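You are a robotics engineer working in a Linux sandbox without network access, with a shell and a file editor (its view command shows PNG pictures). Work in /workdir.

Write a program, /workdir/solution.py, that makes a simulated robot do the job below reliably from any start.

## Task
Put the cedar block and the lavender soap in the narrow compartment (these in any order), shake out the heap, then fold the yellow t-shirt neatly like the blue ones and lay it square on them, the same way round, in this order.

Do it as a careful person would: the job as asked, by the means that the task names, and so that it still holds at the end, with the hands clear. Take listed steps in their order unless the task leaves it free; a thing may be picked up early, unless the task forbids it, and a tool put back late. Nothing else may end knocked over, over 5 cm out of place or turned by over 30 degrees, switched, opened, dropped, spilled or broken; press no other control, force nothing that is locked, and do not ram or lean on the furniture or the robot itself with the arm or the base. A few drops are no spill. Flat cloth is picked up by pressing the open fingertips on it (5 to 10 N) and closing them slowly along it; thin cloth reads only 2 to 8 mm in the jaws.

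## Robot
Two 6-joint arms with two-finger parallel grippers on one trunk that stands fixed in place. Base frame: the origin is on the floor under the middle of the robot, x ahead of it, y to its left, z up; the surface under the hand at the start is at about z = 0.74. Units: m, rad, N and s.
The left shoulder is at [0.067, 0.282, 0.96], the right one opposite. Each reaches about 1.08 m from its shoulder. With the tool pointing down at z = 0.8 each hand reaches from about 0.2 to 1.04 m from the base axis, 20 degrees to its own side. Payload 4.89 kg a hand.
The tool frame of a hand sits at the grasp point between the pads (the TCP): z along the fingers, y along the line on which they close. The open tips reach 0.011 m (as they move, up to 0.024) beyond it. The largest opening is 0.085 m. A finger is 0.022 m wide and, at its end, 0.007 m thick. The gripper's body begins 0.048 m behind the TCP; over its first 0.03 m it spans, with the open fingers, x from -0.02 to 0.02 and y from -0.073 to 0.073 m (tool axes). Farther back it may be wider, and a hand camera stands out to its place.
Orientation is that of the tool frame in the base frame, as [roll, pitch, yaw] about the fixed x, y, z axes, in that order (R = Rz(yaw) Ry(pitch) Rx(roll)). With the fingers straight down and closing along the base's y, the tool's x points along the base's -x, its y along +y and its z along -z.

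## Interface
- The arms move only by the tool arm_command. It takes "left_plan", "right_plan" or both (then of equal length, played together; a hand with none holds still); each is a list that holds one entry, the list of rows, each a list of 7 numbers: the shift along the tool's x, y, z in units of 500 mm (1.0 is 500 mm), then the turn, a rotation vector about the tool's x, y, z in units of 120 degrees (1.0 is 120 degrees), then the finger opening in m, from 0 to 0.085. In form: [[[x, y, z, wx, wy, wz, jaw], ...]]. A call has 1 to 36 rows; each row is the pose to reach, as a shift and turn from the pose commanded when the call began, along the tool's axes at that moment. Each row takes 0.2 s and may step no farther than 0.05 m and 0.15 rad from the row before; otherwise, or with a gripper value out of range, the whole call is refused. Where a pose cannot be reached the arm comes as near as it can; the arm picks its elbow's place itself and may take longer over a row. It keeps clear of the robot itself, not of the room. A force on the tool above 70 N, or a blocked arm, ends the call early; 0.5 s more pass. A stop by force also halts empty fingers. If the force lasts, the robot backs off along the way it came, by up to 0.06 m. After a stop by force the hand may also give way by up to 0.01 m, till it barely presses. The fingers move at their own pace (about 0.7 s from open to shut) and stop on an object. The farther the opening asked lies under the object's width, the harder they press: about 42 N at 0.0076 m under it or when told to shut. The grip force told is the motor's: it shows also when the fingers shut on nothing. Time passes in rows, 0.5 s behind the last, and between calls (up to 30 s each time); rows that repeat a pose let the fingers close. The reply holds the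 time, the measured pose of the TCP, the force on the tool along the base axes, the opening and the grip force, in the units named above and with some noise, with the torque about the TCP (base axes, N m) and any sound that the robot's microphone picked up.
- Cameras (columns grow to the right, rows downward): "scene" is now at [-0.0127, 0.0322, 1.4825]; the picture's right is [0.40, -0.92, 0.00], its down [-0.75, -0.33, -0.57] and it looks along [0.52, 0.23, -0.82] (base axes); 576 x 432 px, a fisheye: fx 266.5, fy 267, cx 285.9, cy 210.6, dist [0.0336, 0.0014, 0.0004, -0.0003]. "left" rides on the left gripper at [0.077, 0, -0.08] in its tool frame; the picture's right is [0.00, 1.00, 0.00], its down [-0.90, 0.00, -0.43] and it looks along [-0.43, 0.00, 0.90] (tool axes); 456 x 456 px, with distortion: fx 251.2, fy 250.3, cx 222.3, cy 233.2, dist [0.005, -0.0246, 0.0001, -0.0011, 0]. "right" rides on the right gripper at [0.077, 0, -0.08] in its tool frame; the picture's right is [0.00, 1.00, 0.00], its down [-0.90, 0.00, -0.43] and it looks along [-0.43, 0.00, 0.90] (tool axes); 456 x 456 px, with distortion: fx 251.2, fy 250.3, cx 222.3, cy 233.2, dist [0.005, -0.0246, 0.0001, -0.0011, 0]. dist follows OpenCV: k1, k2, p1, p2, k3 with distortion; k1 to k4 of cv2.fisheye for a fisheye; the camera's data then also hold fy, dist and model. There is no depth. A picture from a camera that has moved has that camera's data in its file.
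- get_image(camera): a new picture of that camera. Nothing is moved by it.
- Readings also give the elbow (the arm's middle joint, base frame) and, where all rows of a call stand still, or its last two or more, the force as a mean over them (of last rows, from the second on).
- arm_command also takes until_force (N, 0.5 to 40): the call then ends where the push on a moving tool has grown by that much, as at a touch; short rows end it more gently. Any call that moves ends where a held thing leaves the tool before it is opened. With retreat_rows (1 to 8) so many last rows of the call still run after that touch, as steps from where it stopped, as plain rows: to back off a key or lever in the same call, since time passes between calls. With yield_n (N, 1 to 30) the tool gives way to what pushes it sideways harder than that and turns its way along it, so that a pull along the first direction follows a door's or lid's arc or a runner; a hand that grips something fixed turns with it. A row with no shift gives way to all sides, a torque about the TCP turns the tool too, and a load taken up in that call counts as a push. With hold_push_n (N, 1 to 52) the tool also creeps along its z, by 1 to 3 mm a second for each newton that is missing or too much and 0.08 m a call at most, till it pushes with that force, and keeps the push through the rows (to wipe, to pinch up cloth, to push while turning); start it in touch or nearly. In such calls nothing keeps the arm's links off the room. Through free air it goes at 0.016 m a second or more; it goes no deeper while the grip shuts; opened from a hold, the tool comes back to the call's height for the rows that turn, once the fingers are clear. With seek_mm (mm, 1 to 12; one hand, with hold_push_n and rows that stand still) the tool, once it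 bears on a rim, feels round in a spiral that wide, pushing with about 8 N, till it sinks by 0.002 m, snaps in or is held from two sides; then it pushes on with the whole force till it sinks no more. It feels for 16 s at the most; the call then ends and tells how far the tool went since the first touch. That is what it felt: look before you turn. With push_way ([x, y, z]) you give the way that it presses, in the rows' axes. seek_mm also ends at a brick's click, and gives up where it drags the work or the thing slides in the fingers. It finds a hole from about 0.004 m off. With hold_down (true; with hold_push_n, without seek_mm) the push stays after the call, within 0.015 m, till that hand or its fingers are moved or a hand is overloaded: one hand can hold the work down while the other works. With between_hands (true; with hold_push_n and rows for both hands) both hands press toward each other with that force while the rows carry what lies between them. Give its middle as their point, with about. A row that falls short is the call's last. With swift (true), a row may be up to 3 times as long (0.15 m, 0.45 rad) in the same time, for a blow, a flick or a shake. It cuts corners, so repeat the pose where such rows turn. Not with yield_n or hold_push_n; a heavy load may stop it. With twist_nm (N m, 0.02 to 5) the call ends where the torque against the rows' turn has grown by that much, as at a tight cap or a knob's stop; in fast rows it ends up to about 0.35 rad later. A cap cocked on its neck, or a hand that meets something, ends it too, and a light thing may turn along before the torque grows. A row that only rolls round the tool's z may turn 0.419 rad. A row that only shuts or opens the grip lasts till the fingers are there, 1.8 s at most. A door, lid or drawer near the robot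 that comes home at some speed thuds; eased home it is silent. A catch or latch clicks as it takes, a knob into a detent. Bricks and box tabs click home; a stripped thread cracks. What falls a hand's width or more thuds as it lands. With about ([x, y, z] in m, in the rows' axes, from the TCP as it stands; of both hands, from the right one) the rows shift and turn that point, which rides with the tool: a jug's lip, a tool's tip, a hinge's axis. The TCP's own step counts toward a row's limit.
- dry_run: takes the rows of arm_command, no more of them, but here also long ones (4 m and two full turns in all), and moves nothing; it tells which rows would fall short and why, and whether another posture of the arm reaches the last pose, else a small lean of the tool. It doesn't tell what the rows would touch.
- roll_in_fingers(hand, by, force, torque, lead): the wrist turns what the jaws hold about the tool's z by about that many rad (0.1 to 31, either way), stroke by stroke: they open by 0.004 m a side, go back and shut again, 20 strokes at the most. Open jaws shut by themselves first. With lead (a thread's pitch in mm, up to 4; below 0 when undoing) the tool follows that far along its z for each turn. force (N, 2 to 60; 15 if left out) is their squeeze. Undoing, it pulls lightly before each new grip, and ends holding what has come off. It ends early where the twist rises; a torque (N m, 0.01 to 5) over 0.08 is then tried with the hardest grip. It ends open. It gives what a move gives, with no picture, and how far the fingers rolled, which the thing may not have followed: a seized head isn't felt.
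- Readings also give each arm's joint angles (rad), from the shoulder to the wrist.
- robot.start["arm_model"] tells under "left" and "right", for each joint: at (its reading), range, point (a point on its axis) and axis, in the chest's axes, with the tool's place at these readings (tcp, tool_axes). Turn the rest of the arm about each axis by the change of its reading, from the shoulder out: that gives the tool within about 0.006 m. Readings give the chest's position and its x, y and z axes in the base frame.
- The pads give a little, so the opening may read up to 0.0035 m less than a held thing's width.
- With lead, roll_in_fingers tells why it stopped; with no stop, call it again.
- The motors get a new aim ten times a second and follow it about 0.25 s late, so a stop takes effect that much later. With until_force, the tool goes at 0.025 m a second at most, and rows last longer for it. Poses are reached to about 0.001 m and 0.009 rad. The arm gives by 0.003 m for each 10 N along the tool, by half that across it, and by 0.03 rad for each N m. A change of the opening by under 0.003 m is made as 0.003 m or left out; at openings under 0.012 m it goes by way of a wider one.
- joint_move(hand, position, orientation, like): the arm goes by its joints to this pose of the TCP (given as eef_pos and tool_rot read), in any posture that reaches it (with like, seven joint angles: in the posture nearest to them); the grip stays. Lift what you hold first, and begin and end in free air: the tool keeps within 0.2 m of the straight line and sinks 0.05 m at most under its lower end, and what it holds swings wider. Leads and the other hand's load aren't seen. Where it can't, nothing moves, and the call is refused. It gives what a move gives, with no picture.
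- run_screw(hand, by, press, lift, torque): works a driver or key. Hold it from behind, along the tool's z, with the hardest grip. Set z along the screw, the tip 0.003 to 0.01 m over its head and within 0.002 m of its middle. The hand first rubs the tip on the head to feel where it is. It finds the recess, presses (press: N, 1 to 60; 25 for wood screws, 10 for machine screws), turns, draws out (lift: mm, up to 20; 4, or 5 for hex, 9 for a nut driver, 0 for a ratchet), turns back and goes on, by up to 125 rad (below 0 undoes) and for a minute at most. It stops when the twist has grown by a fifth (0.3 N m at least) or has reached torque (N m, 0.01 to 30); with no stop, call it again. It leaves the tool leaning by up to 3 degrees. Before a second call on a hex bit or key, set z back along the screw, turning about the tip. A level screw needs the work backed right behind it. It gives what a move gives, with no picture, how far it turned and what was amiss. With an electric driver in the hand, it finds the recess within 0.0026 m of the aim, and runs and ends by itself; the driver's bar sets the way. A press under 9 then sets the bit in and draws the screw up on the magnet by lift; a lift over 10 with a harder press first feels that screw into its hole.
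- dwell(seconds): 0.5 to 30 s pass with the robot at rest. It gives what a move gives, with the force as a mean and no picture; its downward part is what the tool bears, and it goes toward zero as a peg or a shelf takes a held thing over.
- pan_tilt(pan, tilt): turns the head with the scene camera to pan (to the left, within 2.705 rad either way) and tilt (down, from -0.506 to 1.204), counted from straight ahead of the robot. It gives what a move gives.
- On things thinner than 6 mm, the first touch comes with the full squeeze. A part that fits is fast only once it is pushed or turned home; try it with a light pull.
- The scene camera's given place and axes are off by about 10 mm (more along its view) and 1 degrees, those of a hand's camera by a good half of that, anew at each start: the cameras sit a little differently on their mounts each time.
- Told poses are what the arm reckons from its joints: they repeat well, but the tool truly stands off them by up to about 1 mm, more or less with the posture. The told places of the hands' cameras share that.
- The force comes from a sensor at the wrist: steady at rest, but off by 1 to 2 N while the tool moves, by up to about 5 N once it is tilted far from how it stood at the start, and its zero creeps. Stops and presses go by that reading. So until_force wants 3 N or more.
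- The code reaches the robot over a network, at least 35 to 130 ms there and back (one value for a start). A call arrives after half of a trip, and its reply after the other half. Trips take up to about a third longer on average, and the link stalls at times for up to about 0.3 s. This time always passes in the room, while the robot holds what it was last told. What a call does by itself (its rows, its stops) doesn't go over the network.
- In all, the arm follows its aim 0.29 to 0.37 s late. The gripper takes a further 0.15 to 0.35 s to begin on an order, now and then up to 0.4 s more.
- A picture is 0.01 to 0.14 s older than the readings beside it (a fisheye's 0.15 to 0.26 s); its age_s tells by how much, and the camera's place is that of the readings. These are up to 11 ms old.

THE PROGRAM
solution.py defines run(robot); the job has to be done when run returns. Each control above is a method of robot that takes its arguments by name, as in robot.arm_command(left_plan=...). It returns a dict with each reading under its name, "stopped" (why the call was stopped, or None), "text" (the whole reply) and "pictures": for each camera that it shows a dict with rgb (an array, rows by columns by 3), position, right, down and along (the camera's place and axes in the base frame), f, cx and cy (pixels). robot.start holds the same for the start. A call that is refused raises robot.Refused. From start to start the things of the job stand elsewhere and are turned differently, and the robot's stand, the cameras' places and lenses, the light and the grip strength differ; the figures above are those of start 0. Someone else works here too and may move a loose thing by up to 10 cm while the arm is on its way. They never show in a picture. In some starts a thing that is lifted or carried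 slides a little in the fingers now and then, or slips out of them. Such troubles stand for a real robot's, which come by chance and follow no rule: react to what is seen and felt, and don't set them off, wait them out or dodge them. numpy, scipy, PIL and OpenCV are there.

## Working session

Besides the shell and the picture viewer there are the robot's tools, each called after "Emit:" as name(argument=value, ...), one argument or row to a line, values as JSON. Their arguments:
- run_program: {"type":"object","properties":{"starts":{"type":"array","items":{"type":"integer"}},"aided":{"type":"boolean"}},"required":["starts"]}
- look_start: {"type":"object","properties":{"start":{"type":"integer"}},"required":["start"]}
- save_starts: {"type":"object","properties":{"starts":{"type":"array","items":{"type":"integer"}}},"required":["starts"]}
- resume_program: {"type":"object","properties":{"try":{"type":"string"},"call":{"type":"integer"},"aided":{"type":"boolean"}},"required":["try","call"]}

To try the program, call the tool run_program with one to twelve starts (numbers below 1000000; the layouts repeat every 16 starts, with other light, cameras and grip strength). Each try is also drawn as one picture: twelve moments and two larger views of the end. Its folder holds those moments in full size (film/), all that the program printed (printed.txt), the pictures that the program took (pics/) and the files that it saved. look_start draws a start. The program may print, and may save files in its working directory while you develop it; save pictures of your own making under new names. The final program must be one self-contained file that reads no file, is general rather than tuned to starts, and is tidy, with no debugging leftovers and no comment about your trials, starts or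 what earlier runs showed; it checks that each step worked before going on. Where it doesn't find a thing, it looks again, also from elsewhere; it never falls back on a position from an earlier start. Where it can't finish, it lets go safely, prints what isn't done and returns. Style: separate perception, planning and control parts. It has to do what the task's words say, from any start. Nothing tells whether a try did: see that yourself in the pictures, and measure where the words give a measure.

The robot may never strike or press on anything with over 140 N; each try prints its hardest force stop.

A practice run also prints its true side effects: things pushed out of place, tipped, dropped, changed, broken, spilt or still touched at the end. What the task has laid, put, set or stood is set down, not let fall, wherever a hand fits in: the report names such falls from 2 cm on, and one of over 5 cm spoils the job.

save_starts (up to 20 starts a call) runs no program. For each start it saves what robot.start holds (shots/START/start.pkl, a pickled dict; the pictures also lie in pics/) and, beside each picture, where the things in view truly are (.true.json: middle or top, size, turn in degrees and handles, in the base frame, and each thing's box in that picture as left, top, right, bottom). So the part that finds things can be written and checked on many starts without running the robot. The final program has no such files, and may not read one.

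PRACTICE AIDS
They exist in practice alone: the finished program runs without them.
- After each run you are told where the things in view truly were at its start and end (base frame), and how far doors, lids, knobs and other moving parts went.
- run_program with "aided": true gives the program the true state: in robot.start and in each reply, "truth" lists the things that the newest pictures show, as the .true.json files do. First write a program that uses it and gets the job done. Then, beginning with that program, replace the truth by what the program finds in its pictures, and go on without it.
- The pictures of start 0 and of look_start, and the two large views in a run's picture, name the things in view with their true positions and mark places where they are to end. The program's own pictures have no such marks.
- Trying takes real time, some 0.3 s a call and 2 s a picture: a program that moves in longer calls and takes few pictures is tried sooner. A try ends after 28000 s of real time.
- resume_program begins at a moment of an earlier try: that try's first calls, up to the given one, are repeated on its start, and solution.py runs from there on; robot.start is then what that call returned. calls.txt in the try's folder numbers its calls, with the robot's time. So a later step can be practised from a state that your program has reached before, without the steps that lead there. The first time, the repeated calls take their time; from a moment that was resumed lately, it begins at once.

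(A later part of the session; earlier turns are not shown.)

```bash
cd /workdir/src; cat a_head.py; cat e_job.py
```

```text
"""Stows two blocks in a tray, then shakes out a t-shirt, folds it and lays it on the pile.

The parts: geometry, perception (pictures to places), planning (places to hand poses),
control (hand poses to robot calls) and the job, which strings them together and checks each step.
Units are m, rad and N.
"""
import contextlib
import itertools
import math
from collections import namedtuple

import cv2
import numpy as np
from scipy.optimize import least_squares
from scipy.spatial.transform import Rotation

HANDS = ("left", "right")
UP = np.array([0.0, 0.0, 1.0])

TABLE = 0.74            # height of the table top
TRAY_FLOOR = 0.745
TRAY_RIM = 0.77
TRAY_WALL = 0.01        # thickness
PILE_TOP = 0.787
PILE_ROUNDING = 0.005   # by which its sides stand out beyond its top
BLOCK_HEIGHT = 0.02
HALF_BODY = 0.16        # half the width of the t-shirt's body
SHIRT_LENGTH = 0.42     # from its hem to the tips of its neckline
# Half its outline, along and across from the hem's middle: hem, armpit, cuff, shoulder and neck.
HALF_SHIRT = np.array([(0, 0.155), (0.26, 0.155), (0.245, 0.19), (0.315, 0.245), (0.378, 0.16),
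                       (0.424, 0.052), (0.41, 0)])
TRIES = 4               # at each step


class Trouble(Exception):
    """A step cannot go on as planned."""


# ---------------------------------------------------------------------------------------------
# Geometry
# ---------------------------------------------------------------------------------------------

def unit(vector):
    return np.asarray(vector, float) / np.linalg.norm(vector)


def wrap(angle, period=2 * np.pi):
    return (angle + period / 2) % period - period / 2


def level(heading):
    """The level unit vector with this heading."""
    return np.array([np.cos(heading), np.sin(heading), 0.0])


def heading_of(vector):
    return np.arctan2(vector[1], vector[0])


def at_height(point, z):
    return np.array([point[0], point[1], z])


def turn(vector):
    """The matrix of a rotation vector."""
    return Rotation.from_rotvec(vector).as_matrix()


def angle_between(axes, other):
    return np.arccos(np.clip((np.sum(axes * other) - 1) / 2, -1, 1))


class Frame:
    """Level axes on the table; with a size, also the rectangle round their origin."""

    def __init__(self, origin, angle, size=(0.0, 0.0)):
        self.origin = at_height(origin, 0.0)
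        self.angle = wrap(angle)
        self.ex, self.ey = level(angle), level(angle + np.pi / 2)
        self.size = np.array(size, float)

    def at(self, x=0.0, y=0.0, z=TABLE):
        x, y = np.asarray(x)[..., None], np.asarray(y)[..., None]
        return self.origin + x * self.ex + y * self.ey + z * UP

    def local(self, points):
        return (np.asarray(points)[..., :2] - self.origin[:2]) @ np.array([self.ex[:2], self.ey[:2]]).T

    def shifted(self, x, y, angle=0.0):
        return Frame(self.at(x, y), self.angle + angle, self.size)

    def distance(self, points):
        """Distance from the rectangle's outline, negative inside."""
        beyond = np.abs(self.local(points)) - self.size / 2
        return np.linalg.norm(np.maximum(beyond, 0), axis=-1) + np.minimum(beyond.max(axis=-1), 0)

    def corners(self):
        x, y = self.size / 2
        return self.at([-x, x, x, -x], [-y, -y, y, y])


BASE = Frame((0.0, 0.0), 0.0)


# ---------------------------------------------------------------------------------------------
# The job
# ---------------------------------------------------------------------------------------------

BLOCKS = ("lavender soap", "cedar block")
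PATIENCE = 1500         # s on the robot's clock, after which the shirt is not shaken any more
NEW_ROUND = 250         # s that must be left to begin with it again


class Job:
    def __init__(self, robot):
        self.arms = Arms(robot)
        self.pictures = robot.start["pictures"]
        self.mount = np.zeros(6)
        self.scene = None
        self.heap = None
        self.blocks = {}
        self.tried_ends = []

    def attempt(self, step, *arguments, tries=TRIES, until=np.inf):
        """Runs a step, which looks afresh each time, until it goes through or the tries or the time are used up."""
        for count in itertools.count(1):
            try:
                return step(*arguments)
            except Trouble as trouble:
                if count == tries or self.arms.clock() > until:
                    raise
                self.recover(trouble)

    def recover(self, trouble):
        print("Trying again:", trouble)
        self.arms.let_go(self.scene)

    # Looking

    def snap(self, point, height, twist=0.0, back=0.0):
        aside = {} if self.arms.holds("right") else {"right": PARKED["right"]}
        self.arms.travel({"left": viewpoint(point, height, twist, back), **aside})
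        return self.arms.picture("left")

    def look(self, point, height, twist=0.0, back=0.0):
        return View(self.snap(point, height, twist, back), self.mount)

    def seek(self, what, finder, point, height):
        """Looks at a point, and from other sides too, until the finder gives something."""
        for higher, twist in ((0, 0), (0.04, -0.9), (0.08, 0.9)):
            found = finder(self.look(point, height + higher, twist))
            if found is not None:
                return found
        raise Trouble(f"{what} cannot be seen")

    def survey(self):
        """Calibrates the left camera and finds the pile, the tray and the table's edge."""
        rough = find_roughly(View(self.pictures["scene"]))
        for pan in (0.0, -0.4, 0.4):
            if rough is None:
                self.arms.travel(PARKED)
                self.arms.turn_head(pan, 0.75)
                rough = find_roughly(View(self.arms.picture("scene")))
        if rough is None:
            raise Trouble("the heap and the pile cannot be seen")
        heap, pile = rough
        between = (heap + pile) / 2
        stations = [(between, 0.46, 0.3, 0.05), (between, 0.3, 0, 0.22), (heap, 0.36, -1.2, 0.1), (heap, 0.4, 0.9, 0.1),
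                    (pile, 0.37, 1.2, 0), (pile, 0.46, 0, 0), (pile, 0.37, -1.2, 0)]
        self.mount = calibrate([self.pictures["left"]] + [self.snap(*station) for station in stations])
        pile = self.see_pile(pile)
        tray, compartment = self.seek("the tray", lambda view: find_tray(view, pile), pile.origin, 0.37)
        edge = self.seek("the table's edge", lambda view: find_table_edge(view, tray), tray.at(-0.36, -0.14), 0.44)
        self.scene = Scene(pile, tray, compartment, edge)

    def see_pile(self, near):
        return self.seek("the blue pile", lambda view: find_pile(view, near), near, 0.37)

    def see_shirt(self, y, height=0.46):
        """The shirt on the table, seen from over a point so far from the table's edge."""
        def finder(view):
            shirt = find_shirt([view], self.scene)
            return shirt and (shirt, view)
        return self.seek("the yellow t-shirt", finder, self.scene.edge.at(-0.39, y), height)

    # The blocks

    def locate_blocks(self, wanted):
        """Looks over the table and the tray for the blocks, until the wanted one is found."""
        tray = self.scene.tray
        for x, y in ((-0.25, -0.08), (-0.04, -0.1), (-0.38, 0.02), (-0.2, 0.16)):
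            view = self.look(tray.at(x, y), 0.34)
            if self.heap is None:
                self.heap = find_shirt([view], self.scene)
            found = {name: find_block(view, name, self.scene, tray.at(x, y), 0.22) for name in BLOCKS}
            self.blocks.update({name: block for name, block in found.items() if block})
            if found[wanted]:
                return
        raise Trouble(f"the {wanted} cannot be seen")

    def measure_block(self, name):
        """Measures a block from straight above."""
        for _ in range(TRIES):
            expected = self.blocks[name].origin
            view = self.look(expected, 0.24, 0.6)
            found = {other: find_block(view, other, self.scene, expected, 0.14) for other in BLOCKS}
            self.blocks.update({other: block for other, block in found.items() if block})
            if not found[name]:
                self.locate_blocks(name)
            elif np.linalg.norm(found[name].origin - expected) < 0.03:
                break
        return self.blocks[name]

    def grip_block(self, name, grip):
        arms, block = self.arms, self.blocks[name]
        arms.move({"left": grip.aim._replace(tip=grip.aim.tip + 0.11 * UP)},
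                  {"left": grip.aim._replace(tip=grip.aim.tip + 0.05 * UP)})
        seen = find_block(View(arms.picture("left"), self.mount), name, self.scene, block.origin, 0.14)
        if seen and np.linalg.norm(seen.origin - block.origin) > 0.006:
            self.blocks[name] = seen
            raise Trouble(f"the {name} has moved")
        if arms.sink("left", grip.aim.tip[2]) > 0.004:
            raise Trouble(f"a finger met something beside the {name}")
        arms.set_jaws({"left": grip.width - 0.015})
        if abs(arms.gap("left") - grip.width) > 0.006:
            arms.set_jaws({"left": grip.aim.opening})
            raise Trouble(f"the fingers did not close on the {name} alone")

    def set_block_down(self, name, grip, place):
        """Carries the held block to its place and lets go of it there, unless it lands on something."""
        arms, floor = self.arms, self.scene.floor_at(place.origin)
        arms.move(*carry_block(grip, arms.aims()["left"].tip, place, self.scene), step=0.035)
        if arms.sink("left", floor - 0.003) > 0.018:
            return False
        arms.set_jaws({"left": grip.aim.opening})
        arms.move({"left": Aim(arms.aims()["left"].tip + 0.1 * UP)})
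        self.blocks[name] = place
        return True

    def stow_block(self, name):
        """Puts a block in the compartment, by way of a free spot if its ends cannot be gripped."""
        scene = self.scene
        for _ in range(TRIES):
            block = self.measure_block(name)
            neighbours = [other for key, other in self.blocks.items() if key != name]
            others = neighbours + ([self.heap] if self.heap else [])
            ends, sides = (block_grip(block, scene, others, lengthwise) for lengthwise in (True, False))
            if in_compartment(block, scene) and (leaves_room(block, scene) or ends.room < 0.002):
                return
            grip = ends if ends.room > min(0.002, sides.room) else sides
            self.grip_block(name, grip)
            places = slots(scene, neighbours) * (grip is ends) + [free_spot(block, scene, others)]
            if not any(self.set_block_down(name, grip, place) for place in places):
                raise Trouble(f"there is no room to set the {name} down")
        raise Trouble(f"the {name} does not go into the compartment")

    def stow_blocks(self):
        for name in BLOCKS * 2:
            if name not in self.blocks:
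                self.attempt(self.locate_blocks, name)
            if not in_compartment(self.blocks[name], self.scene):
                self.attempt(self.stow_block, name, tries=2 * TRIES)

    # The shirt

    def shake_by_ends(self, shirt):
        """Shakes the heap out by two ends. Held by its sleeves it comes to lie with the collar part folded back."""
        arms = self.arms
        heap = find_shirt([self.look(shirt.middle, 0.36, -1.0, 0.12), self.look(shirt.middle, 0.36)], self.scene)
        if heap is None:
            raise Trouble("the heap cannot be seen")
        grips = end_grips(heap, self.tried_ends, self.scene)
        self.tried_ends.append([grips[hand].tip for hand in HANDS])
        arms.pinch(grips)
        arms.carry(hang_by_ends(arms.aims()))
        arms.spread(SLEEVE_SPAN - 0.06)
        arms.carry(shake(arms.aims(), 0.08), swift=True)
        span = arms.spread(SLEEVE_SPAN)
        arms.carry(lay_from_ends(arms.aims(), span, self.scene.tray))
        arms.release(0.03, -0.02 * BASE.ex + 0.02 * UP)

    def shake_by_side(self, outline, turn_over):
        """Shakes the shirt by its near side and lays it along the table's edge."""
        arms, edge = self.arms, self.scene.edge
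        hold = SideHold(outline, edge)
        arms.pinch(pinch_aims(hold.pinches, self.scene.tray))
        arms.carry([shifted(arms.aims(), 0.08 * UP), hold.hang()])
        span = arms.spread(SIDE_SPAN)
        arms.carry(shake(arms.aims(), 0.1), swift=True)
        if turn_over:
            arms.carry(hold.lay_turned(span))
            arms.release(0.04, 0.02 * UP)
        else:
            arms.carry(hold.lay(span))
            arms.draw("right", SIDE_STRETCH * edge.ex)
            arms.release(0.045, -0.02 * edge.ey + 0.008 * UP)

    def stroke_smooth(self, outline):
        """Strokes a pleat out from between the hem and a shoulder."""
        presses, ways = smoothing_stroke(outline, self.scene.edge)
        self.arms.stroke(pinch_aims(presses, self.scene.tray), ways)

    def shake_out(self):
        """Works on the shirt until it lies open, smooth and face down along the table's edge."""
        moves, self.tried_ends = ["failed"], []
        while self.arms.clock() < PATIENCE and moves[-8:] != ["failed"] * 8:
            try:
                shirt, view = self.see_shirt(0.21, 0.47)
                outline = Outline(shirt, self.scene.edge)
                move = next_move(outline, find_print(view, shirt) is not None, moves)
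                if move is None:
                    return
                if move == "ends":
                    self.shake_by_ends(shirt)
                elif move == "stroke":
                    self.stroke_smooth(outline)
                elif move == "drag":
                    self.arms.stroke(*hem_drag(outline, self.scene))
                else:
                    self.shake_by_side(outline, move == "turn")
                moves.append(move)
            except Trouble as trouble:
                self.recover(trouble)
                moves.append("failed")
        raise Trouble("the shirt does not come to lie flat")

    def fold_side(self, side):
        """Turns the near (-1) or the far (1) side, with its sleeve, onto the back, and trims that fold.

        The near side is first drawn to the table's edge, which brings the far side within reach.
        """
        arms, edge = self.arms, self.scene.edge
        outline = Outline(self.see_shirt(0.175 - 0.025 * side, 0.44)[0], edge)
        narrowest, widest = (0.26, 0.35) if side < 0 else (0.19, 0.285)
        if outline.width(0.1) < narrowest and outline.is_straight(side):
            return      # it fell into place when it slipped
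        outline.expect(narrowest, widest).centre_on_neck({side, 1})
        frame = outline.frame if side > 0 else fold_line_on_edge(outline, edge)
        pinches, places = flap_pinches(outline, side)
        grips = pinch_aims(pinches, self.scene.tray)
        draw, over = fold_flap(grips, places, frame, side)
        arms.pinch(grips)
        arms.carry([shifted(arms.aims(), 0.015 * UP)] + draw, step=0.025)
        arms.carry(over)
        inward = -side * frame.ey
        arms.release(0.04, 0.03 * inward + 0.008 * UP, ["left"])
        shirt = find_shirt([self.look(frame.at(0.3, side * 0.12), 0.36)], self.scene)
        excess = shoulder_width(shirt, frame, side) - SHOULDER if shirt else 0
        if excess > 0.002:
            sleeve = arms.aims()["right"].tip
            pulled = sleeve + min(2 * excess, 0.07) * inward
            arms.move({"right": Aim((sleeve + pulled) / 2 + 0.012 * UP)}, {"right": Aim(pulled)}, step=0.015)
        arms.release(0.04, 0.03 * inward + 0.008 * UP, ["right"])

    def lay_strip(self):
        """Folds the shirt in two onto the pile."""
        self.scene = self.scene._replace(pile=self.see_pile(self.scene.pile.origin))
        arms, pile = self.arms, self.scene.pile
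        outline = Outline(self.see_shirt(0.13, 0.42)[0], self.scene.edge)
        strip = Strip(outline.expect(0.11, 0.22).centre_on_sides())
        arms.pinch(strip.grips)
        arms.carry(strip.hang(pile))
        arms.carry(strip.lay_lower_half(pile))
        arms.carry(strip.lay_upper_half(pile))
        arms.release(0.04, 0.035 * pile.ey)

    def clear_pile(self):
        """Takes the shirt back to the table if it lies on the pile."""
        arms, pile = self.arms, self.scene.pile
        packet = find_packet(self.look(pile.origin, 0.4), pile)
        if packet and np.mean(pile.distance(packet.cells) < 0) * packet.area > 0.006:
            arms.pinch(packet_grips(packet, pile))
            arms.carry([shifted(arms.aims(), 0.46 * UP)], step=0.03)
            arms.let_go(self.scene)

    def fold_shirt(self):
        """Shakes the shirt out, folds it onto the pile and measures how it lies there."""
        self.attempt(self.clear_pile)
        self.shake_out()
        for side in (-1, 1):
            self.attempt(self.fold_side, side, tries=3)
        self.attempt(self.lay_strip, tries=3)
        faults = packet_faults(self.look(self.scene.pile.origin, 0.4), self.scene.pile)
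        if faults:
            raise Trouble("the folded shirt " + " and ".join(faults))


def run(robot):
    job = Job(robot)
    steps = [("find the things", lambda: job.attempt(job.survey)),
             ("put the block and the soap in the narrow compartment", job.stow_blocks),
             ("shake out the t-shirt, fold it neatly and lay it square on the pile",
              lambda: job.attempt(job.fold_shirt, until=PATIENCE - NEW_ROUND))]
    for index, (_, step) in enumerate(steps):
        try:
            step()
        except Trouble as trouble:
            print(f"Stopped: {trouble}. Not done:", "; ".join(name for name, _ in steps[index:]))
            break
    else:
        print("Done.")
    with contextlib.suppress(Trouble):
        job.arms.let_go(job.scene)
        job.arms.travel(PARKED)
```

```bash
cd /workdir/src; cat c_plan.py
```

```text
# ---------------------------------------------------------------------------------------------
# Planning: the arms
# ---------------------------------------------------------------------------------------------

# An aim places a hand by the point where its shut fingertips meet; None keeps a value as it is.
# A leg of a move maps hands to their aims.
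Aim = namedtuple("Aim", "tip axes opening", defaults=(None, None, None))

TIP = 0.024             # from the TCP to the shut fingertips
OPEN = 0.085
CAMERA = np.array([0.077, 0.0, -0.08 - TIP])    # from the fingertips, in tool axes
ARM_BASE = {"left": np.array([0.06, 0.42, 0.96]), "right": np.array([0.06, -0.42, 0.96])}
SIDE = {"left": 1, "right": -1}
UPPER_ARM, FOREARM = 0.425, 0.392
ELBOW = 0.08            # radius, with a margin
STRETCH = 0.811         # the most that the two are asked to span
ROLL = 2.55             # the most that the last joint is turned for a pinch
STEP = 0.044            # of a row through free air


def tool(heading, tilt=0.0):
    """Fingers down and closing across the heading, the camera behind; tilt swings the tips ahead."""
    return turn(heading * UP) @ turn([0.0, -tilt, 0.0]) @ np.diag([-1.0, 1.0, -1.0])


def leaned(axes, toward, angle):
    """The axes with the gripper's body leaned toward a level direction."""
    return turn(unit(np.cross(UP, toward)) * angle) @ axes


def outward(hand, point):
    return unit(at_height(point - ARM_BASE[hand], 0.0))


PARKED = {"left": Aim(np.array([0.45, 0.5, 0.98]), tool(0.0)), "right": Aim(np.array([0.44, -0.62, 0.98]), tool(0.0))}


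def arm_posture(hand, tip, axes):
    """The heading of the arm's plane, and the three wrist joints from the hand backward."""
    last = tip - (TIP + 0.242) * axes[:, 2]
    offset = last - ARM_BASE[hand]
    swing = heading_of(offset) + SIDE[hand] * np.arcsin(min(1.0, 0.134 / np.hypot(*offset[:2])))
    normal = level(swing + np.pi / 2)
    middle = last - 0.1 * unit(np.cross(axes[:, 2], normal))
    return swing, (last, middle, middle + SIDE[hand] * 0.134 * normal)


def stretch(hand, tip, axes):
    return np.linalg.norm(arm_posture(hand, tip, axes)[1][2] - ARM_BASE[hand])


def within_reach(hand, tip, axes, limit=STRETCH, most=1.2):
    """The axes leaned back toward the arm's base as little as it takes to reach the point."""
    options = (leaned(axes, -outward(hand, tip), angle) for angle in np.arange(0, most, 0.008))
    shortest = (np.inf, axes)
    for option in options:
        needed = stretch(hand, tip, option)
        if needed <= limit:
            return option
        shortest = min(shortest, (needed, option), key=lambda entry: entry[0])
    return shortest[1]


def farthest(hand, start, end, axes):
    """The point nearest to the end of a line that the hand reaches with a moderate lean."""
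    for share in np.arange(1, 0, -0.02):
        tip = start + share * (end - start)
        if stretch(hand, tip, within_reach(hand, tip, axes, 0.805, 0.95)) <= 0.805:
            return tip
    return start


def lean_and_heading(hand, aim):
    """Splits an aim's axes into a lean and a heading that does not wind the last joint past its stop."""
    pivot = np.cross(aim.axes[:, 2], UP)
    lean = pivot * np.arccos(np.clip(-aim.axes[2, 2], -1, 1)) / max(np.linalg.norm(pivot), 1e-9)
    swing = arm_posture(hand, aim.tip, aim.axes)[0]
    return lean, swing + wrap(heading_of(-(turn(-lean) @ aim.axes)[:, 0]) - swing)


def blend(hand, start, end, share):
    (lean, heading), (end_lean, end_heading) = (lean_and_heading(hand, aim) for aim in (start, end))
    axes = turn(lean + share * (end_lean - lean)) @ tool(heading + share * (end_heading - heading))
    return Aim(start.tip + share * (end.tip - start.tip), axes, start.opening + share * (end.opening - start.opening))


def elbow(hand, wrist):
    span = np.clip(np.linalg.norm(wrist - ARM_BASE[hand]), 0.1, STRETCH)
    along = unit(wrist - ARM_BASE[hand])
    ahead = (span ** 2 + UPPER_ARM ** 2 - FOREARM ** 2) / (2 * span)
    return ARM_BASE[hand] + ahead * along + np.sqrt(UPPER_ARM ** 2 - ahead ** 2) * unit(UP - along[2] * along)


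def spheres(hand, aim):
    """Centres and radii of balls that cover the fingers, gripper, camera, wrist, forearm and elbow."""
    jaw = aim.opening / 2
    local = [(0, side * y, z, radius) for side in (-1, 1)
             for y, z, radius in ((jaw + 0.008, -0.045, 0.015), (0.027 + 0.4 * jaw, -0.09, 0.03))]
    local += [(0, 0, z, 0.043) for z in (-0.13, -0.175, -0.22)] + [(*CAMERA - 0.008 * UP, 0.032)]
    local = np.array(local)
    last, middle, first = arm_posture(hand, aim.tip, aim.axes)[1]
    bend = elbow(hand, first)
    arm = [last, (last + middle) / 2, middle, (middle + first) / 2, *np.linspace(first, bend, 7),
           bend + (middle - first) / 2, bend + middle - first]
    radii = np.r_[local[:, 3], [0.046] * 3, [0.06] * 2, [0.05] * 6, [ELBOW] * 2]
    return np.vstack([aim.tip + local[:, :3] @ aim.axes.T, arm]), radii


def room_between(left, right):
    """The least gap between two sets of balls."""
    return (np.linalg.norm(left[0][:, None] - right[0], axis=2) - left[1][:, None] - right[1]).min()


def steps_between(start, end, step, most_turn):
    """Rows from one pair of aims to another, in steps no longer than these."""
    count = max(max(np.linalg.norm(end[hand].tip - start[hand].tip) / step,
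                    angle_between(end[hand].axes, start[hand].axes) / most_turn) for hand in HANDS)
    shares = np.linspace(0, 1, int(count - 1e-6) + 2)[1:]
    return [{hand: blend(hand, start[hand], end[hand], share) for hand in HANDS} for share in shares]


def rows_through(start, legs, step=STEP, swift=False):
    """For both hands, the rows of aims that pass through the legs in step, leaned into reach."""
    step, most_turn = np.array([step, 0.13]) * (3 if swift else 1)
    rows, asked = [start], start
    for leg in legs:
        goal = {hand: Aim(*(old if new is None else new for old, new in zip(asked[hand], leg.get(hand, Aim()))))
                for hand in HANDS}
        for row in steps_between(asked, goal, step, most_turn):
            row = {hand: aim._replace(axes=within_reach(hand, aim.tip, aim.axes)) for hand, aim in row.items()}
            rows += steps_between(rows[-1], row, 1.01 * step, 1.08 * most_turn)
        asked = goal
    return rows[1:]


def least_room(rows):
    return min(room_between(*(spheres(hand, row[hand]) for hand in HANDS)) for row in rows)


def free_way(start, goals):
    """Legs for empty hands: together if they stay well apart, else in the order that leaves most room."""
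    alone = [{hand: aim} for hand, aim in goals.items()]
    ways = ([goals], alone, alone[::-1], [{hand: PARKED[hand] for hand in goals}, goals])
    return max(ways, key=lambda legs: round(min(least_room(rows_through(start, legs)), 0.06), 3))


def viewpoint(point, height, twist=0.0, back=0.0):
    """The left hand's aim that shows a point of the table from as nearly above as it can."""
    away = outward("left", point)
    for distance in np.arange(back, 0.6, 0.01):
        axes = leaned(tool(heading_of(away) + twist, -0.275), -away, np.arctan2(distance, height))
        tip = at_height(point, TABLE + height) - away * distance - axes @ CAMERA
        if stretch("left", tip, axes) < 0.8:
            break
    return Aim(tip, axes, OPEN)


def over_table(point, axes, opening, height):
    """The aim from which the lower edge of the open fingertips comes down on a point, along the fingers."""
    low_side = axes[:, 0] * -np.sign(axes[2, 0])
    shortfall = 0.013 * (opening / OPEN) ** 2
    tip = at_height(point, TABLE) + (shortfall + height / axes[2, 2]) * axes[:, 2]
    tip -= 0.011 * low_side * (0.6 * min(1.0, abs(low_side[2]) / 0.2) * (1 - UP) + UP)
    return Aim(tip, axes, opening)


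# A pinch closes across its heading; flipped, with the camera ahead, it costs flip_cost.
Pinch = namedtuple("Pinch", "point heading opening flip_cost", defaults=(0.5,))


def pinch_options(hand, pinch, tray):
    """Ways to hold the hand for a pinch with both fingertips level, best first."""
    options = []
    for flip, twist, tilt in itertools.product((0, 1), np.arange(-0.8, 0.81, 0.1), np.arange(-0.8, 0.81, 0.05)):
        heading = pinch.heading + twist + flip * np.pi
        aim = over_table(pinch.point, tool(heading, tilt), pinch.opening, 0.01)
        roll = wrap(heading - arm_posture(hand, aim.tip, aim.axes)[0])
        if stretch(hand, aim.tip, aim.axes) > 0.803 or abs(roll) > ROLL:
            continue
        centres, radii = spheres(hand, aim._replace(tip=aim.tip - 0.01 * UP))
        floor = np.where(tray.distance(centres) < radii, TRAY_RIM, TABLE)
        if np.all(centres[:, 2] - radii > floor + 0.003):
            cost = (twist / 0.3) ** 2 + (tilt / 0.35) ** 2 + flip * pinch.flip_cost
            options.append((cost, aim, (centres, radii)))
    return sorted(options, key=lambda option: option[0])[:150]


def hovering(grips):
    """Aims above the grips; two are kept a little farther apart."""
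    apart = unit(at_height(grips["left"].tip - grips["right"].tip, 0.0)) if len(grips) == 2 else 0.0
    return {hand: aim._replace(tip=aim.tip + 0.03 * SIDE[hand] * apart + 0.11 * UP) for hand, aim in grips.items()}


def pinch_aims(pinches, tray):
    """Aims just over the cloth for two pinches, such that the hands keep clear of each other."""
    pairs = itertools.product(*(pinch_options(hand, pinches[hand], tray) for hand in HANDS))
    for left, right in sorted(pairs, key=lambda pair: pair[0][0] + pair[1][0]):
        grips = {"left": left[1], "right": right[1]}
        if room_between(left[2], right[2]) > 0.02 and least_room([hovering(grips)]) > 0.02:
            return grips
    raise Trouble("the hands cannot reach both places on the shirt")


def untwisted(hand, held, heading):
    """Upright axes with this heading or its opposite, whichever the hand gets to with less of a roll."""
    def roll(axes):
        return abs(lean_and_heading(hand, held._replace(axes=axes))[1] - lean_and_heading(hand, held)[1])
    return min(tool(heading), tool(heading + np.pi), key=roll)


def shifted(aims, offset):
    return {hand: aim._replace(tip=aim.tip + offset) for hand, aim in aims.items()}


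# ---------------------------------------------------------------------------------------------
# Planning: the blocks
# ---------------------------------------------------------------------------------------------

CARRY_HEIGHT = TRAY_RIM + 0.011     # of a carried block's foot
Grip = namedtuple("Grip", "room aim width offset twist")


def in_compartment(block, scene):
    return scene.compartment.distance(block.corners()).max() < 0.004


def leaves_room(block, scene):
    """Whether a block lies far enough toward an end of the compartment for another to go in."""
    return abs(scene.compartment.local(block.origin)[0]) > 0.035


def room_at(points, block, scene, others):
    """How far points of the table are from the walls and things round a block."""
    if scene.compartment.distance(block.origin) < 0:
        walls = -scene.compartment.distance(points)
    elif scene.tray.distance(block.origin) < 0:
        walls = -scene.tray.distance(points) - TRAY_WALL
    else:
        walls = scene.tray.distance(points)
    return np.min([walls] + [other.distance(points) for other in others], axis=0)


def block_grip(block, scene, others, lengthwise):
    """The grip on a block's ends, or else on its sides, that leaves the fingers most room."""
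    jaws = block if lengthwise else block.shifted(0, 0, np.pi / 2)
    width = block.size[0 if lengthwise else 1]
    opening = width + 0.014
    across, along = np.meshgrid(np.linspace(-0.012, 0.012, 5), opening / 2 + np.linspace(0, 0.013, 4))
    grips = []
    for ahead, aside in itertools.product((0, -0.003, 0.003), (0, -0.004, 0.004) if lengthwise else (0, -0.01, 0.01)):
        fingers = jaws.at(ahead + np.stack([along, -along]), aside + np.stack([across, across]))
        room = room_at(fingers, block, scene, others).min()
        heading = scene.tray.angle + np.pi / 2 + wrap(jaws.angle - scene.tray.angle, np.pi)
        aim = Aim(jaws.at(ahead, aside, scene.floor_at(block.origin) + 0.001), tool(heading), opening)
        grip = Grip(room, aim, width, -aside * jaws.ey, np.pi / 2 if lengthwise else np.pi)
        grips.append((min(room, 0.008) - 0.2 * (abs(ahead) + abs(aside)), grip))
    return max(grips, key=lambda entry: entry[0])[1]


def free_spot(block, scene, others):
    """The nearest place on the table where a block can be gripped any way round."""
    spots = Grid(scene.edge, (-0.42, -0.19), (0.06, 0.16), 0.01).points(TABLE).reshape(-1, 3)
    room = np.min([thing.distance(spots) for thing in [scene.tray, *others]], axis=0)
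    spot = spots[np.argmax(10 * np.minimum(room, 0.065) - np.linalg.norm(spots - block.at(), axis=1))]
    return Frame(spot, scene.tray.angle, block.size)


def slots(scene, blocks):
    """The places at the two ends of the narrow compartment, the one farther from other blocks first."""
    inside = [block for block in blocks if scene.compartment.distance(block.origin) < 0]
    ends = [Frame(scene.compartment.at(x), scene.tray.angle) for x in (0.055, -0.055)]
    return sorted(ends, key=lambda end: -min((block.distance(end.origin) for block in inside), default=0))


def carry_block(grip, tip, place, scene):
    """Legs that bring the held block over its place, entering the tray along the narrow compartment."""
    axes = tool(place.angle + grip.twist)
    start = at_height(tip, max(CARRY_HEIGHT, tip[2] + 0.011))
    over = at_height(place.origin - axes @ grip.aim.axes.T @ grip.offset, start[2])
    legs = [Aim(start)]
    if scene.tray.distance(start) > 0 > scene.tray.distance(over):
        gate = np.clip(scene.compartment.local(start)[0], -0.2, -0.17)
        legs.append(Aim(scene.compartment.at(gate, 0, CARRY_HEIGHT), axes))
    return [{"left": aim} for aim in legs + [Aim(over, axes)]]


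# ---------------------------------------------------------------------------------------------
# Planning: the shirt
# ---------------------------------------------------------------------------------------------

LAID = TABLE + 0.011    # height of the fingertips when they let go of cloth on the table
SLEEVE_SPAN = 0.43      # between the hands that hold the shirt by its sleeves
SIDE_SPAN = 0.3         # between the hands that hold it by hem and sleeve: a little slack
SIDE_STRETCH = 0.028    # taken up again once it lies
FLAT = 0.008            # the length that pleats may take from a shirt that counts as smooth
TUCK = 0.01             # the width by which its near shoulder may be turned under
DRAGGED_TO = -0.67      # along the table's edge, short of its end
FOLD_AT = (0.082, 0.106)    # where the sides are turned, from the axis: at the hem and at the shoulders
SHOULDER = 0.04         # from the neckline's tip to the fold beside it
CORNER_OPENING = 0.044  # of the fingers that pinch the folded shoulders
CORNER_DEPTH = 0.032    # of the lower finger, from the shoulder's edge
< truncated lines 302-319 >
... again
    if front_showing:
        return "turn"
    if outline.width(0.12) < 0.275:
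        return again
    if outline.neck is None:    # it is tucked under, and stroking would roll it in farther
        return "drag"
    strokes, leeway = since.index("side"), 0.001 * len(done)
    smooth = max(outline.shortfall(side) for side in (-1, 1)) < FLAT + 0.004 * strokes + leeway
    if smooth and outline.shortfall(-1, (0.08, 0.11, 0.13)) < TUCK + leeway / 3:
        return None
    return "stroke" if strokes < (1 if smooth else 2) else "drag"


def end_grips(shirt, tried, scene):
    """Aims for two ends of the shirt, on the table. Ends are passed over once they have been tried twice."""
    def times_tried(ends):
        return sum(all(math.dist(end[:2], old[:2]) < 0.06 for end, old in zip(ends, pair)) for pair in tried)

    borne = some(shirt.cells[scene.edge.local(shirt.cells)[:, 1] > 0.015])
    pairs = [[borne[np.argmin(np.linalg.norm(borne - end, axis=1))] for end in ends] for ends in likely_ends(shirt)]
    for left, right in sorted(pairs, key=lambda ends: times_tried(ends) // 2):
        inward = heading_of(right - left)
        with contextlib.suppress(Trouble):
            grips = pinch_aims({"left": Pinch(left, inward + 0.35, 0.034, 9),
                                "right": Pinch(right, inward + np.pi + 0.1, 0.036, 9)}, scene.tray)
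            if least_room(rows_through(grips, hang_by_ends(grips))) > 0.018:
                return grips
    raise Trouble("the hands cannot reach two ends of the shirt")


def hang_by_ends(held):
    """Legs that lift two ends of the heap and hold them up in front of the robot."""
    apart = min(math.dist(held["left"].tip, held["right"].tip) + 0.04, 0.3)
    aloft = {hand: Aim(np.array([0.72, y, 1.1]), untwisted(hand, held[hand], -SIDE[hand]), 0.0)
             for hand, y in zip(HANDS, (0.29, 0.29 - apart))}
    return [shifted(held, 0.08 * UP - 0.02 * BASE.ex), aloft]


def lay_from_ends(hanging, span, tray):
    """Legs that carry the hanging shirt out over the table and draw it down flat toward the tray."""
    height, axes = TABLE + 0.3, {hand: hanging[hand].axes for hand in HANDS}
    left = farthest("left", tray.at(-0.28, -0.19, height), tray.at(-0.61, -0.05, height), axes["left"])
    for angle in np.arange(0.0, 1.3, 0.02):
        right = left + span * level(tray.angle + np.pi / 2 - angle)
        if stretch("right", right, within_reach("right", right, axes["right"], 0.805, 0.95)) <= 0.805:
            break
    out = {hand: Aim(tip, within_reach(hand, tip, axes[hand], 0.805, 0.95), 0.0)
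           for hand, tip in zip(HANDS, (left, right))}
    home = {hand: Aim(tray.at(-0.28, -0.18, LAID) + along * level(tray.angle + 1.336), axes[hand], 0.0)
            for hand, along in zip(HANDS, (0, span))}
    legs = [shifted(out, 0.04 * UP), shifted(out, 0.02 * UP), out, out]
    for share in np.linspace(0, 1, 13)[1:]:
        z = LAID + (height - LAID) * (1 - share) ** 1.3
        swerve = 0.03 * np.sin(np.pi * share ** 2.5) * tray.ey      # draws the near sleeve clear of the body
        legs.append({hand: Aim(at_height(blend(hand, out[hand], home[hand], share ** 1.3).tip + swerve, z),
                               blend(hand, out[hand], home[hand], share).axes) for hand in HANDS})
    return legs


def hem_pinch(outline, side):
    """A pinch on one side as near to the hem as that side lies straight."""
    flank = outline.flank(side)
    x = next((x for x in np.arange(0.03, 0.1, 0.005) if side * (flank - outline.side(x - 0.008, side)) < 0.012), 0.1)
    return Pinch(outline.frame.at(x, outline.side(x, side) - side * 0.012), outline.frame.angle + np.pi, 0.04, 9)


class SideHold:
    """The shirt held up by its near side, the left hand at the hem and the right one on the sleeve's top edge.

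    While the collar part lies folded back over the body, that edge is turned toward the hem,
    and the right hand turns it back.
    """

    X = -0.555                  # of the left hand, along the table's edge
    HEIGHT = TABLE + 0.3        # at which the far side touches the table
    RISE = 0.055                # of the sleeve above the hem while the shirt is laid down

    def __init__(self, outline, edge):
        self.edge = edge
        folded = outline.top(outline.flank(-1) + 0.12) < 0.315
        upper = edge.local(some(outline.blob.cells[outline.x > 0.17]))
        cuff = upper[np.argmin(upper[:, 1])]
        y = cuff[1] + 0.025
        lane = some(upper[(np.abs(upper[:, 1] - y) < 0.003) & (np.abs(upper[:, 0] - cuff[0]) < 0.08), 0])
        x = min(lane.min() + 0.013, lane.mean()) if folded else max(lane.max() - 0.013, lane.mean())
        self.pinches = {"left": hem_pinch(outline, -1),
                        "right": Pinch(edge.at(x, y), outline.frame.angle + np.pi, 0.032, 9)}
        self.axes = {"left": tool(edge.angle + np.pi - 0.58),
                     "right": tool(edge.angle + np.pi - (2.58 if folded else 0.18))}
        line = (edge.at(self.X, y, self.HEIGHT) for y in (0.03, 0.41))
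        self.out = edge.local(farthest("left", *line, self.axes["left"]))[1]

    def hang(self):
        """The leg that holds the side up slack, the hem higher so that the collar part falls open."""
        tips = {"left": self.edge.at(-0.48, 0.02, 1.27), "right": self.edge.at(-0.26, 0.02, 1.16)}
        return {hand: Aim(tips[hand], within_reach(hand, tips[hand] + 0.1 * UP, self.axes[hand], 0.805), 0.0)
                for hand in HANDS}

    def leg(self, span, y, z, rise=0.0, lead=0.0):
        run = np.sqrt(span ** 2 - rise ** 2 - lead ** 2)
        return {"left": Aim(self.edge.at(self.X, y, z), self.axes["left"]),
                "right": Aim(self.edge.at(self.X + run, y + lead, z + rise), self.axes["right"])}

    def lay(self, span):
        """Legs that carry the shirt out over the table and draw it down flat toward the near edge."""
        home = max(0.04, self.out - 0.33)
        # The far sleeve hangs lowest: it must be on its way toward the edge when it meets the table.
        legs = [self.leg(span, 0.1, self.HEIGHT + 0.14, self.RISE)]
        legs += [self.leg(span, self.out, self.HEIGHT + 0.12 * share, self.RISE, 0.1 * share)
                 for share in (1, 1, 1, 0.75, 0.5, 0.25)]
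        return legs + [self.leg(span, home + (self.out - home) * aloft, LAID + (self.HEIGHT - LAID) * aloft,
                                self.RISE * aloft, (0.04 - home) * (1 - aloft)) for aloft in np.linspace(1, 0, 11)]

    def lay_turned(self, span):
        """Legs that draw the shirt down away from the near edge, which brings its other face on top."""
        path = [(0.04, 0.44)] * 4 + [(0.09, 0.35), (0.16, 0.27), (self.out - 0.03, 0.1), (self.out, 0.03)]
        return [self.leg(span, y, TABLE + height, self.RISE * height / 0.44) for y, height in path]


def smoothing_stroke(outline, edge):
    """Where to press on the hem and on the shoulder that lags behind, and how to slide them apart."""
    frame, axis = outline.frame, outline.axis()
    side = max((-1, 1), key=outline.shortfall)
    lanes = axis + side * np.arange(-0.04, 0.1, 0.004)
    tops = np.array([outline.lane(y).max() for y in lanes])
    hidden = np.cumsum(np.r_[np.zeros(3), tops[:-3] - tops[3:] > 0.018]) > 0      # past a step, the edge is a fold's
    y = lanes[np.argmax(np.where(hidden, -1, tops + 0.7 * side * (lanes - axis)))] - side * 0.008
    hem, top = outline.lane(axis + side * 0.08, -1.0).min(), outline.lane(y).max()
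    presses = {"left": Pinch(frame.at(hem + 0.014, axis + side * 0.08), frame.angle + np.pi, 0.04),
               "right": Pinch(frame.at(top - 0.012, y), frame.angle + np.pi, 0.004, 9)}
    length = max(full_length(y - axis) - (top - hem), outline.shortfall(side) / 2) + 0.01
    ahead = np.clip(-0.178 - edge.local(presses["right"].point)[0], 0, length)
    return presses, {"left": (ahead - length) * frame.ex, "right": ahead * frame.ex}


def hem_drag(outline, scene):
    """Where to press on the hem, and how to slide it away from the tray: that unrolls what is tucked under."""
    y = outline.axis() - 0.03
    start = outline.frame.at(outline.lane(y, -1.0).min() + 0.014, y)
    way = min(DRAGGED_TO - scene.edge.local(start)[0], 0.0) * scene.edge.ex
    options = pinch_options("left", Pinch(start + way, outline.frame.angle + np.pi, 0.06, 9), scene.tray)
    if not options:
        raise Trouble("the hand cannot reach the hem")
    return shifted({"left": options[0][1]}, -way), {"left": way}


def set_cloth_down(aims, holding, scene):
    """Legs that lower cloth to the table. What hangs high is drawn out toward the side of the hand that has it."""
    held = np.mean([aims[hand].tip for hand in holding], axis=0)
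    down = (TABLE + 0.025 - min(aim.tip[2] for aim in aims.values())) * UP
    if held[2] < TABLE + 0.2 and scene.tray.distance(held) > 0.05:
        return [shifted(aims, down)]
    toward = sum(SIDE[hand] for hand in holding) * 0.14 * level(scene.edge.angle - 2.0)
    over = scene.edge.at(-0.32, 0.24, held[2]) - held
    return [shifted(aims, over - toward), shifted(aims, over + toward + down)]


def fold_at(x):
    return np.interp(x, (0, 0.41), FOLD_AT)


def flap_pinches(outline, side):
    """Pinches on one side's hem and sleeve, and where in the cloth (along, across) they will hold it."""
    out = side * outline.y
    sleeve = out[(out > HALF_BODY + 0.005) & (outline.x > 0.22)]
    sleeve_y = max(0.15, np.percentile(sleeve, 97) - 0.018 if len(sleeve) > 30 else 0)
    sleeve_x = np.median(outline.lane(side * sleeve_y, 0.22)) + 0.008
    pinches = {"left": hem_pinch(outline, side)._replace(flip_cost=0.5),
               "right": Pinch(outline.frame.at(sleeve_x, side * sleeve_y), outline.frame.angle + np.pi, 0.04)}
    hem_x = outline.frame.local(pinches["left"].point)[0]
    return pinches, {"left": (hem_x, HALF_BODY - 0.012), "right": (sleeve_x, sleeve_y)}


def fold_line_on_edge(outline, edge):
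    """The shirt's axes once it is drawn near, so that its far side comes within reach."""
    x = min(np.clip(-0.595, *(edge.local(outline.frame.origin)[0] + np.array([0, 0.04]))), -0.165 - outline.length)
    return edge.shifted(x, 0.008 + FOLD_AT[1])


def fold_flap(grips, places, frame, side):
    """Legs that bring one held side to its place in these axes, and legs that then turn it over."""
    inward = -side * frame.ey
    held = {hand: (x, y - abs(grips[hand].axes[:, 1] @ inward) * grips[hand].opening / 2)
            for hand, (x, y) in places.items()}
    draw = [{hand: Aim(frame.at(x, side * y, TABLE + 0.018)) for hand, (x, y) in held.items()}]
    over = []
    for share in np.linspace(0, 1, 9)[1:]:
        leg = {}
        for hand, (x, y) in held.items():
            radius = y - fold_at(x)
            y = fold_at(x) + (radius - 0.008 * share) * np.cos(share * np.pi)
            z = TABLE + 0.016 + 0.008 * share * (hand == "right") + 0.75 * radius * np.sin(share * np.pi)
            rolled = grips[hand]._replace(axes=leaned(untwisted(hand, grips[hand], frame.angle), inward, 0.6))
            leg[hand] = Aim(frame.at(x, side * y, z), blend(hand, grips[hand], rolled, share).axes)
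        over.append(leg)
    return draw, over


def facing(hand, across):
    """Axes for holding the shoulders: cameras outward, bodies a little apart."""
    return leaned(tool(across + np.pi * (hand == "right")), -SIDE[hand] * level(across), 0.1)


class Strip:
    """The shirt with both sides folded in, and the way to fold it in two onto the pile.

    The hands take it by its upper corners and let it hang. They draw its lower half over the pile
    from the far end to the near one, and turn the upper half back, which brings the front on top.
    """

    def __init__(self, outline):
        self.frame = outline.frame
        self.across = outline.frame.angle + np.pi / 2
        lanes = np.array([outline.side(outline.length - 0.06, side) - side * 0.014 for side in (-1, 1)])
        tops = np.array([outline.top(y) for y in lanes]) - CORNER_DEPTH
        self.grips = {hand: over_table(self.frame.at(x + CORNER_OPENING / 2, y), facing(hand, self.across),
                                       CORNER_OPENING, 0.009) for hand, x, y in zip(HANDS, tops, lanes)}
        # Hanging pulls out the wrinkles that shorten the strip and that make part of the corners' difference.
        self.hanging = tops.mean() + SHIRT_LENGTH - outline.length
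        self.held = dict(zip(HANDS, zip((tops - tops.mean()) / 2, SPREAD * lanes + SAG)))

    def hold(self, middle, across, lying=0.0, slack=0.0):
        """The leg that holds the corners square about a point, the cloth hanging (0) or lying (1).

        With slack (1) they are held nearer together and turned in, so that the sleeves fall toward the middle.
        """
        back = level(across + np.pi / 2)
        along = unit((1 - lying) * UP + lying * back)
        return {hand: Aim(middle + x * along + y * (1 - 0.15 * slack) * level(across),
                          leaned(facing(hand, across - 0.4 * SIDE[hand] * slack), back, 0.6 * lying))
                for hand, (x, y) in self.held.items()}

    def hang(self, pile):
        height = PILE_TOP + self.hanging + 0.07
        lifted, over = self.frame.at(self.hanging - 0.05, 0, height), pile.at(0, pile.size[1] / 2, height)
        legs = [shifted({hand: grip._replace(opening=None) for hand, grip in self.grips.items()}, 0.03 * UP),
                self.hold(at_height(lifted, 1.0), self.across)]
        legs += [self.hold(lifted + share * (over - lifted), self.across + share * wrap(pile.angle - self.across))
                 for share in np.linspace(0, 1, 15)]
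        return legs + legs[-1:] * 5

    def lay_lower_half(self, pile):
        half = pile.size[1] / 2
        path = np.linspace((half, self.hanging + 0.07), (0.247 - self.hanging - half, 0.19), 17)
        return [self.hold(pile.at(0, y, PILE_TOP + height), pile.angle) for y, height in path]

    def lay_upper_half(self, pile):
        path = [(-0.47, 0.2), (-0.26, 0.203), (-0.05, 0.202), (0.155, 0.194), (0.335, 0.181), (0.515, 0.161),
                (0.67, 0.137), (0.8, 0.108), (0.9, 0.079), (0.97, 0.05), (1.0, 0.024)]
        half, run = pile.size[1] / 2, pile.size[1] + 0.002 - CORNER_DEPTH
        return [self.hold(pile.at(0, share * run - half, PILE_TOP + height), pile.angle, max(share, 0),
                          np.interp(share, (-0.47, 0, 0.7, 0.98), (0, 1, 1, 0)))
                for share, height in path]


def packet_grips(packet, pile):
    """Aims for two places side by side on the shirt where it lies on the pile."""
    x, y = pile.local(packet.cells).T
    on_pile = pile.distance(packet.cells) < -0.012
    grips = {}
    for hand in HANDS:
        nearest = np.argmin(np.hypot(x + 0.075 * SIDE[hand], y - 0.08) + ~on_pile)
        grips[hand] = over_table(packet.cells[nearest], facing(hand, pile.angle), 0.04, 0.0)
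    return shifted(grips, (PILE_TOP + 0.02 - TABLE) * UP)
```

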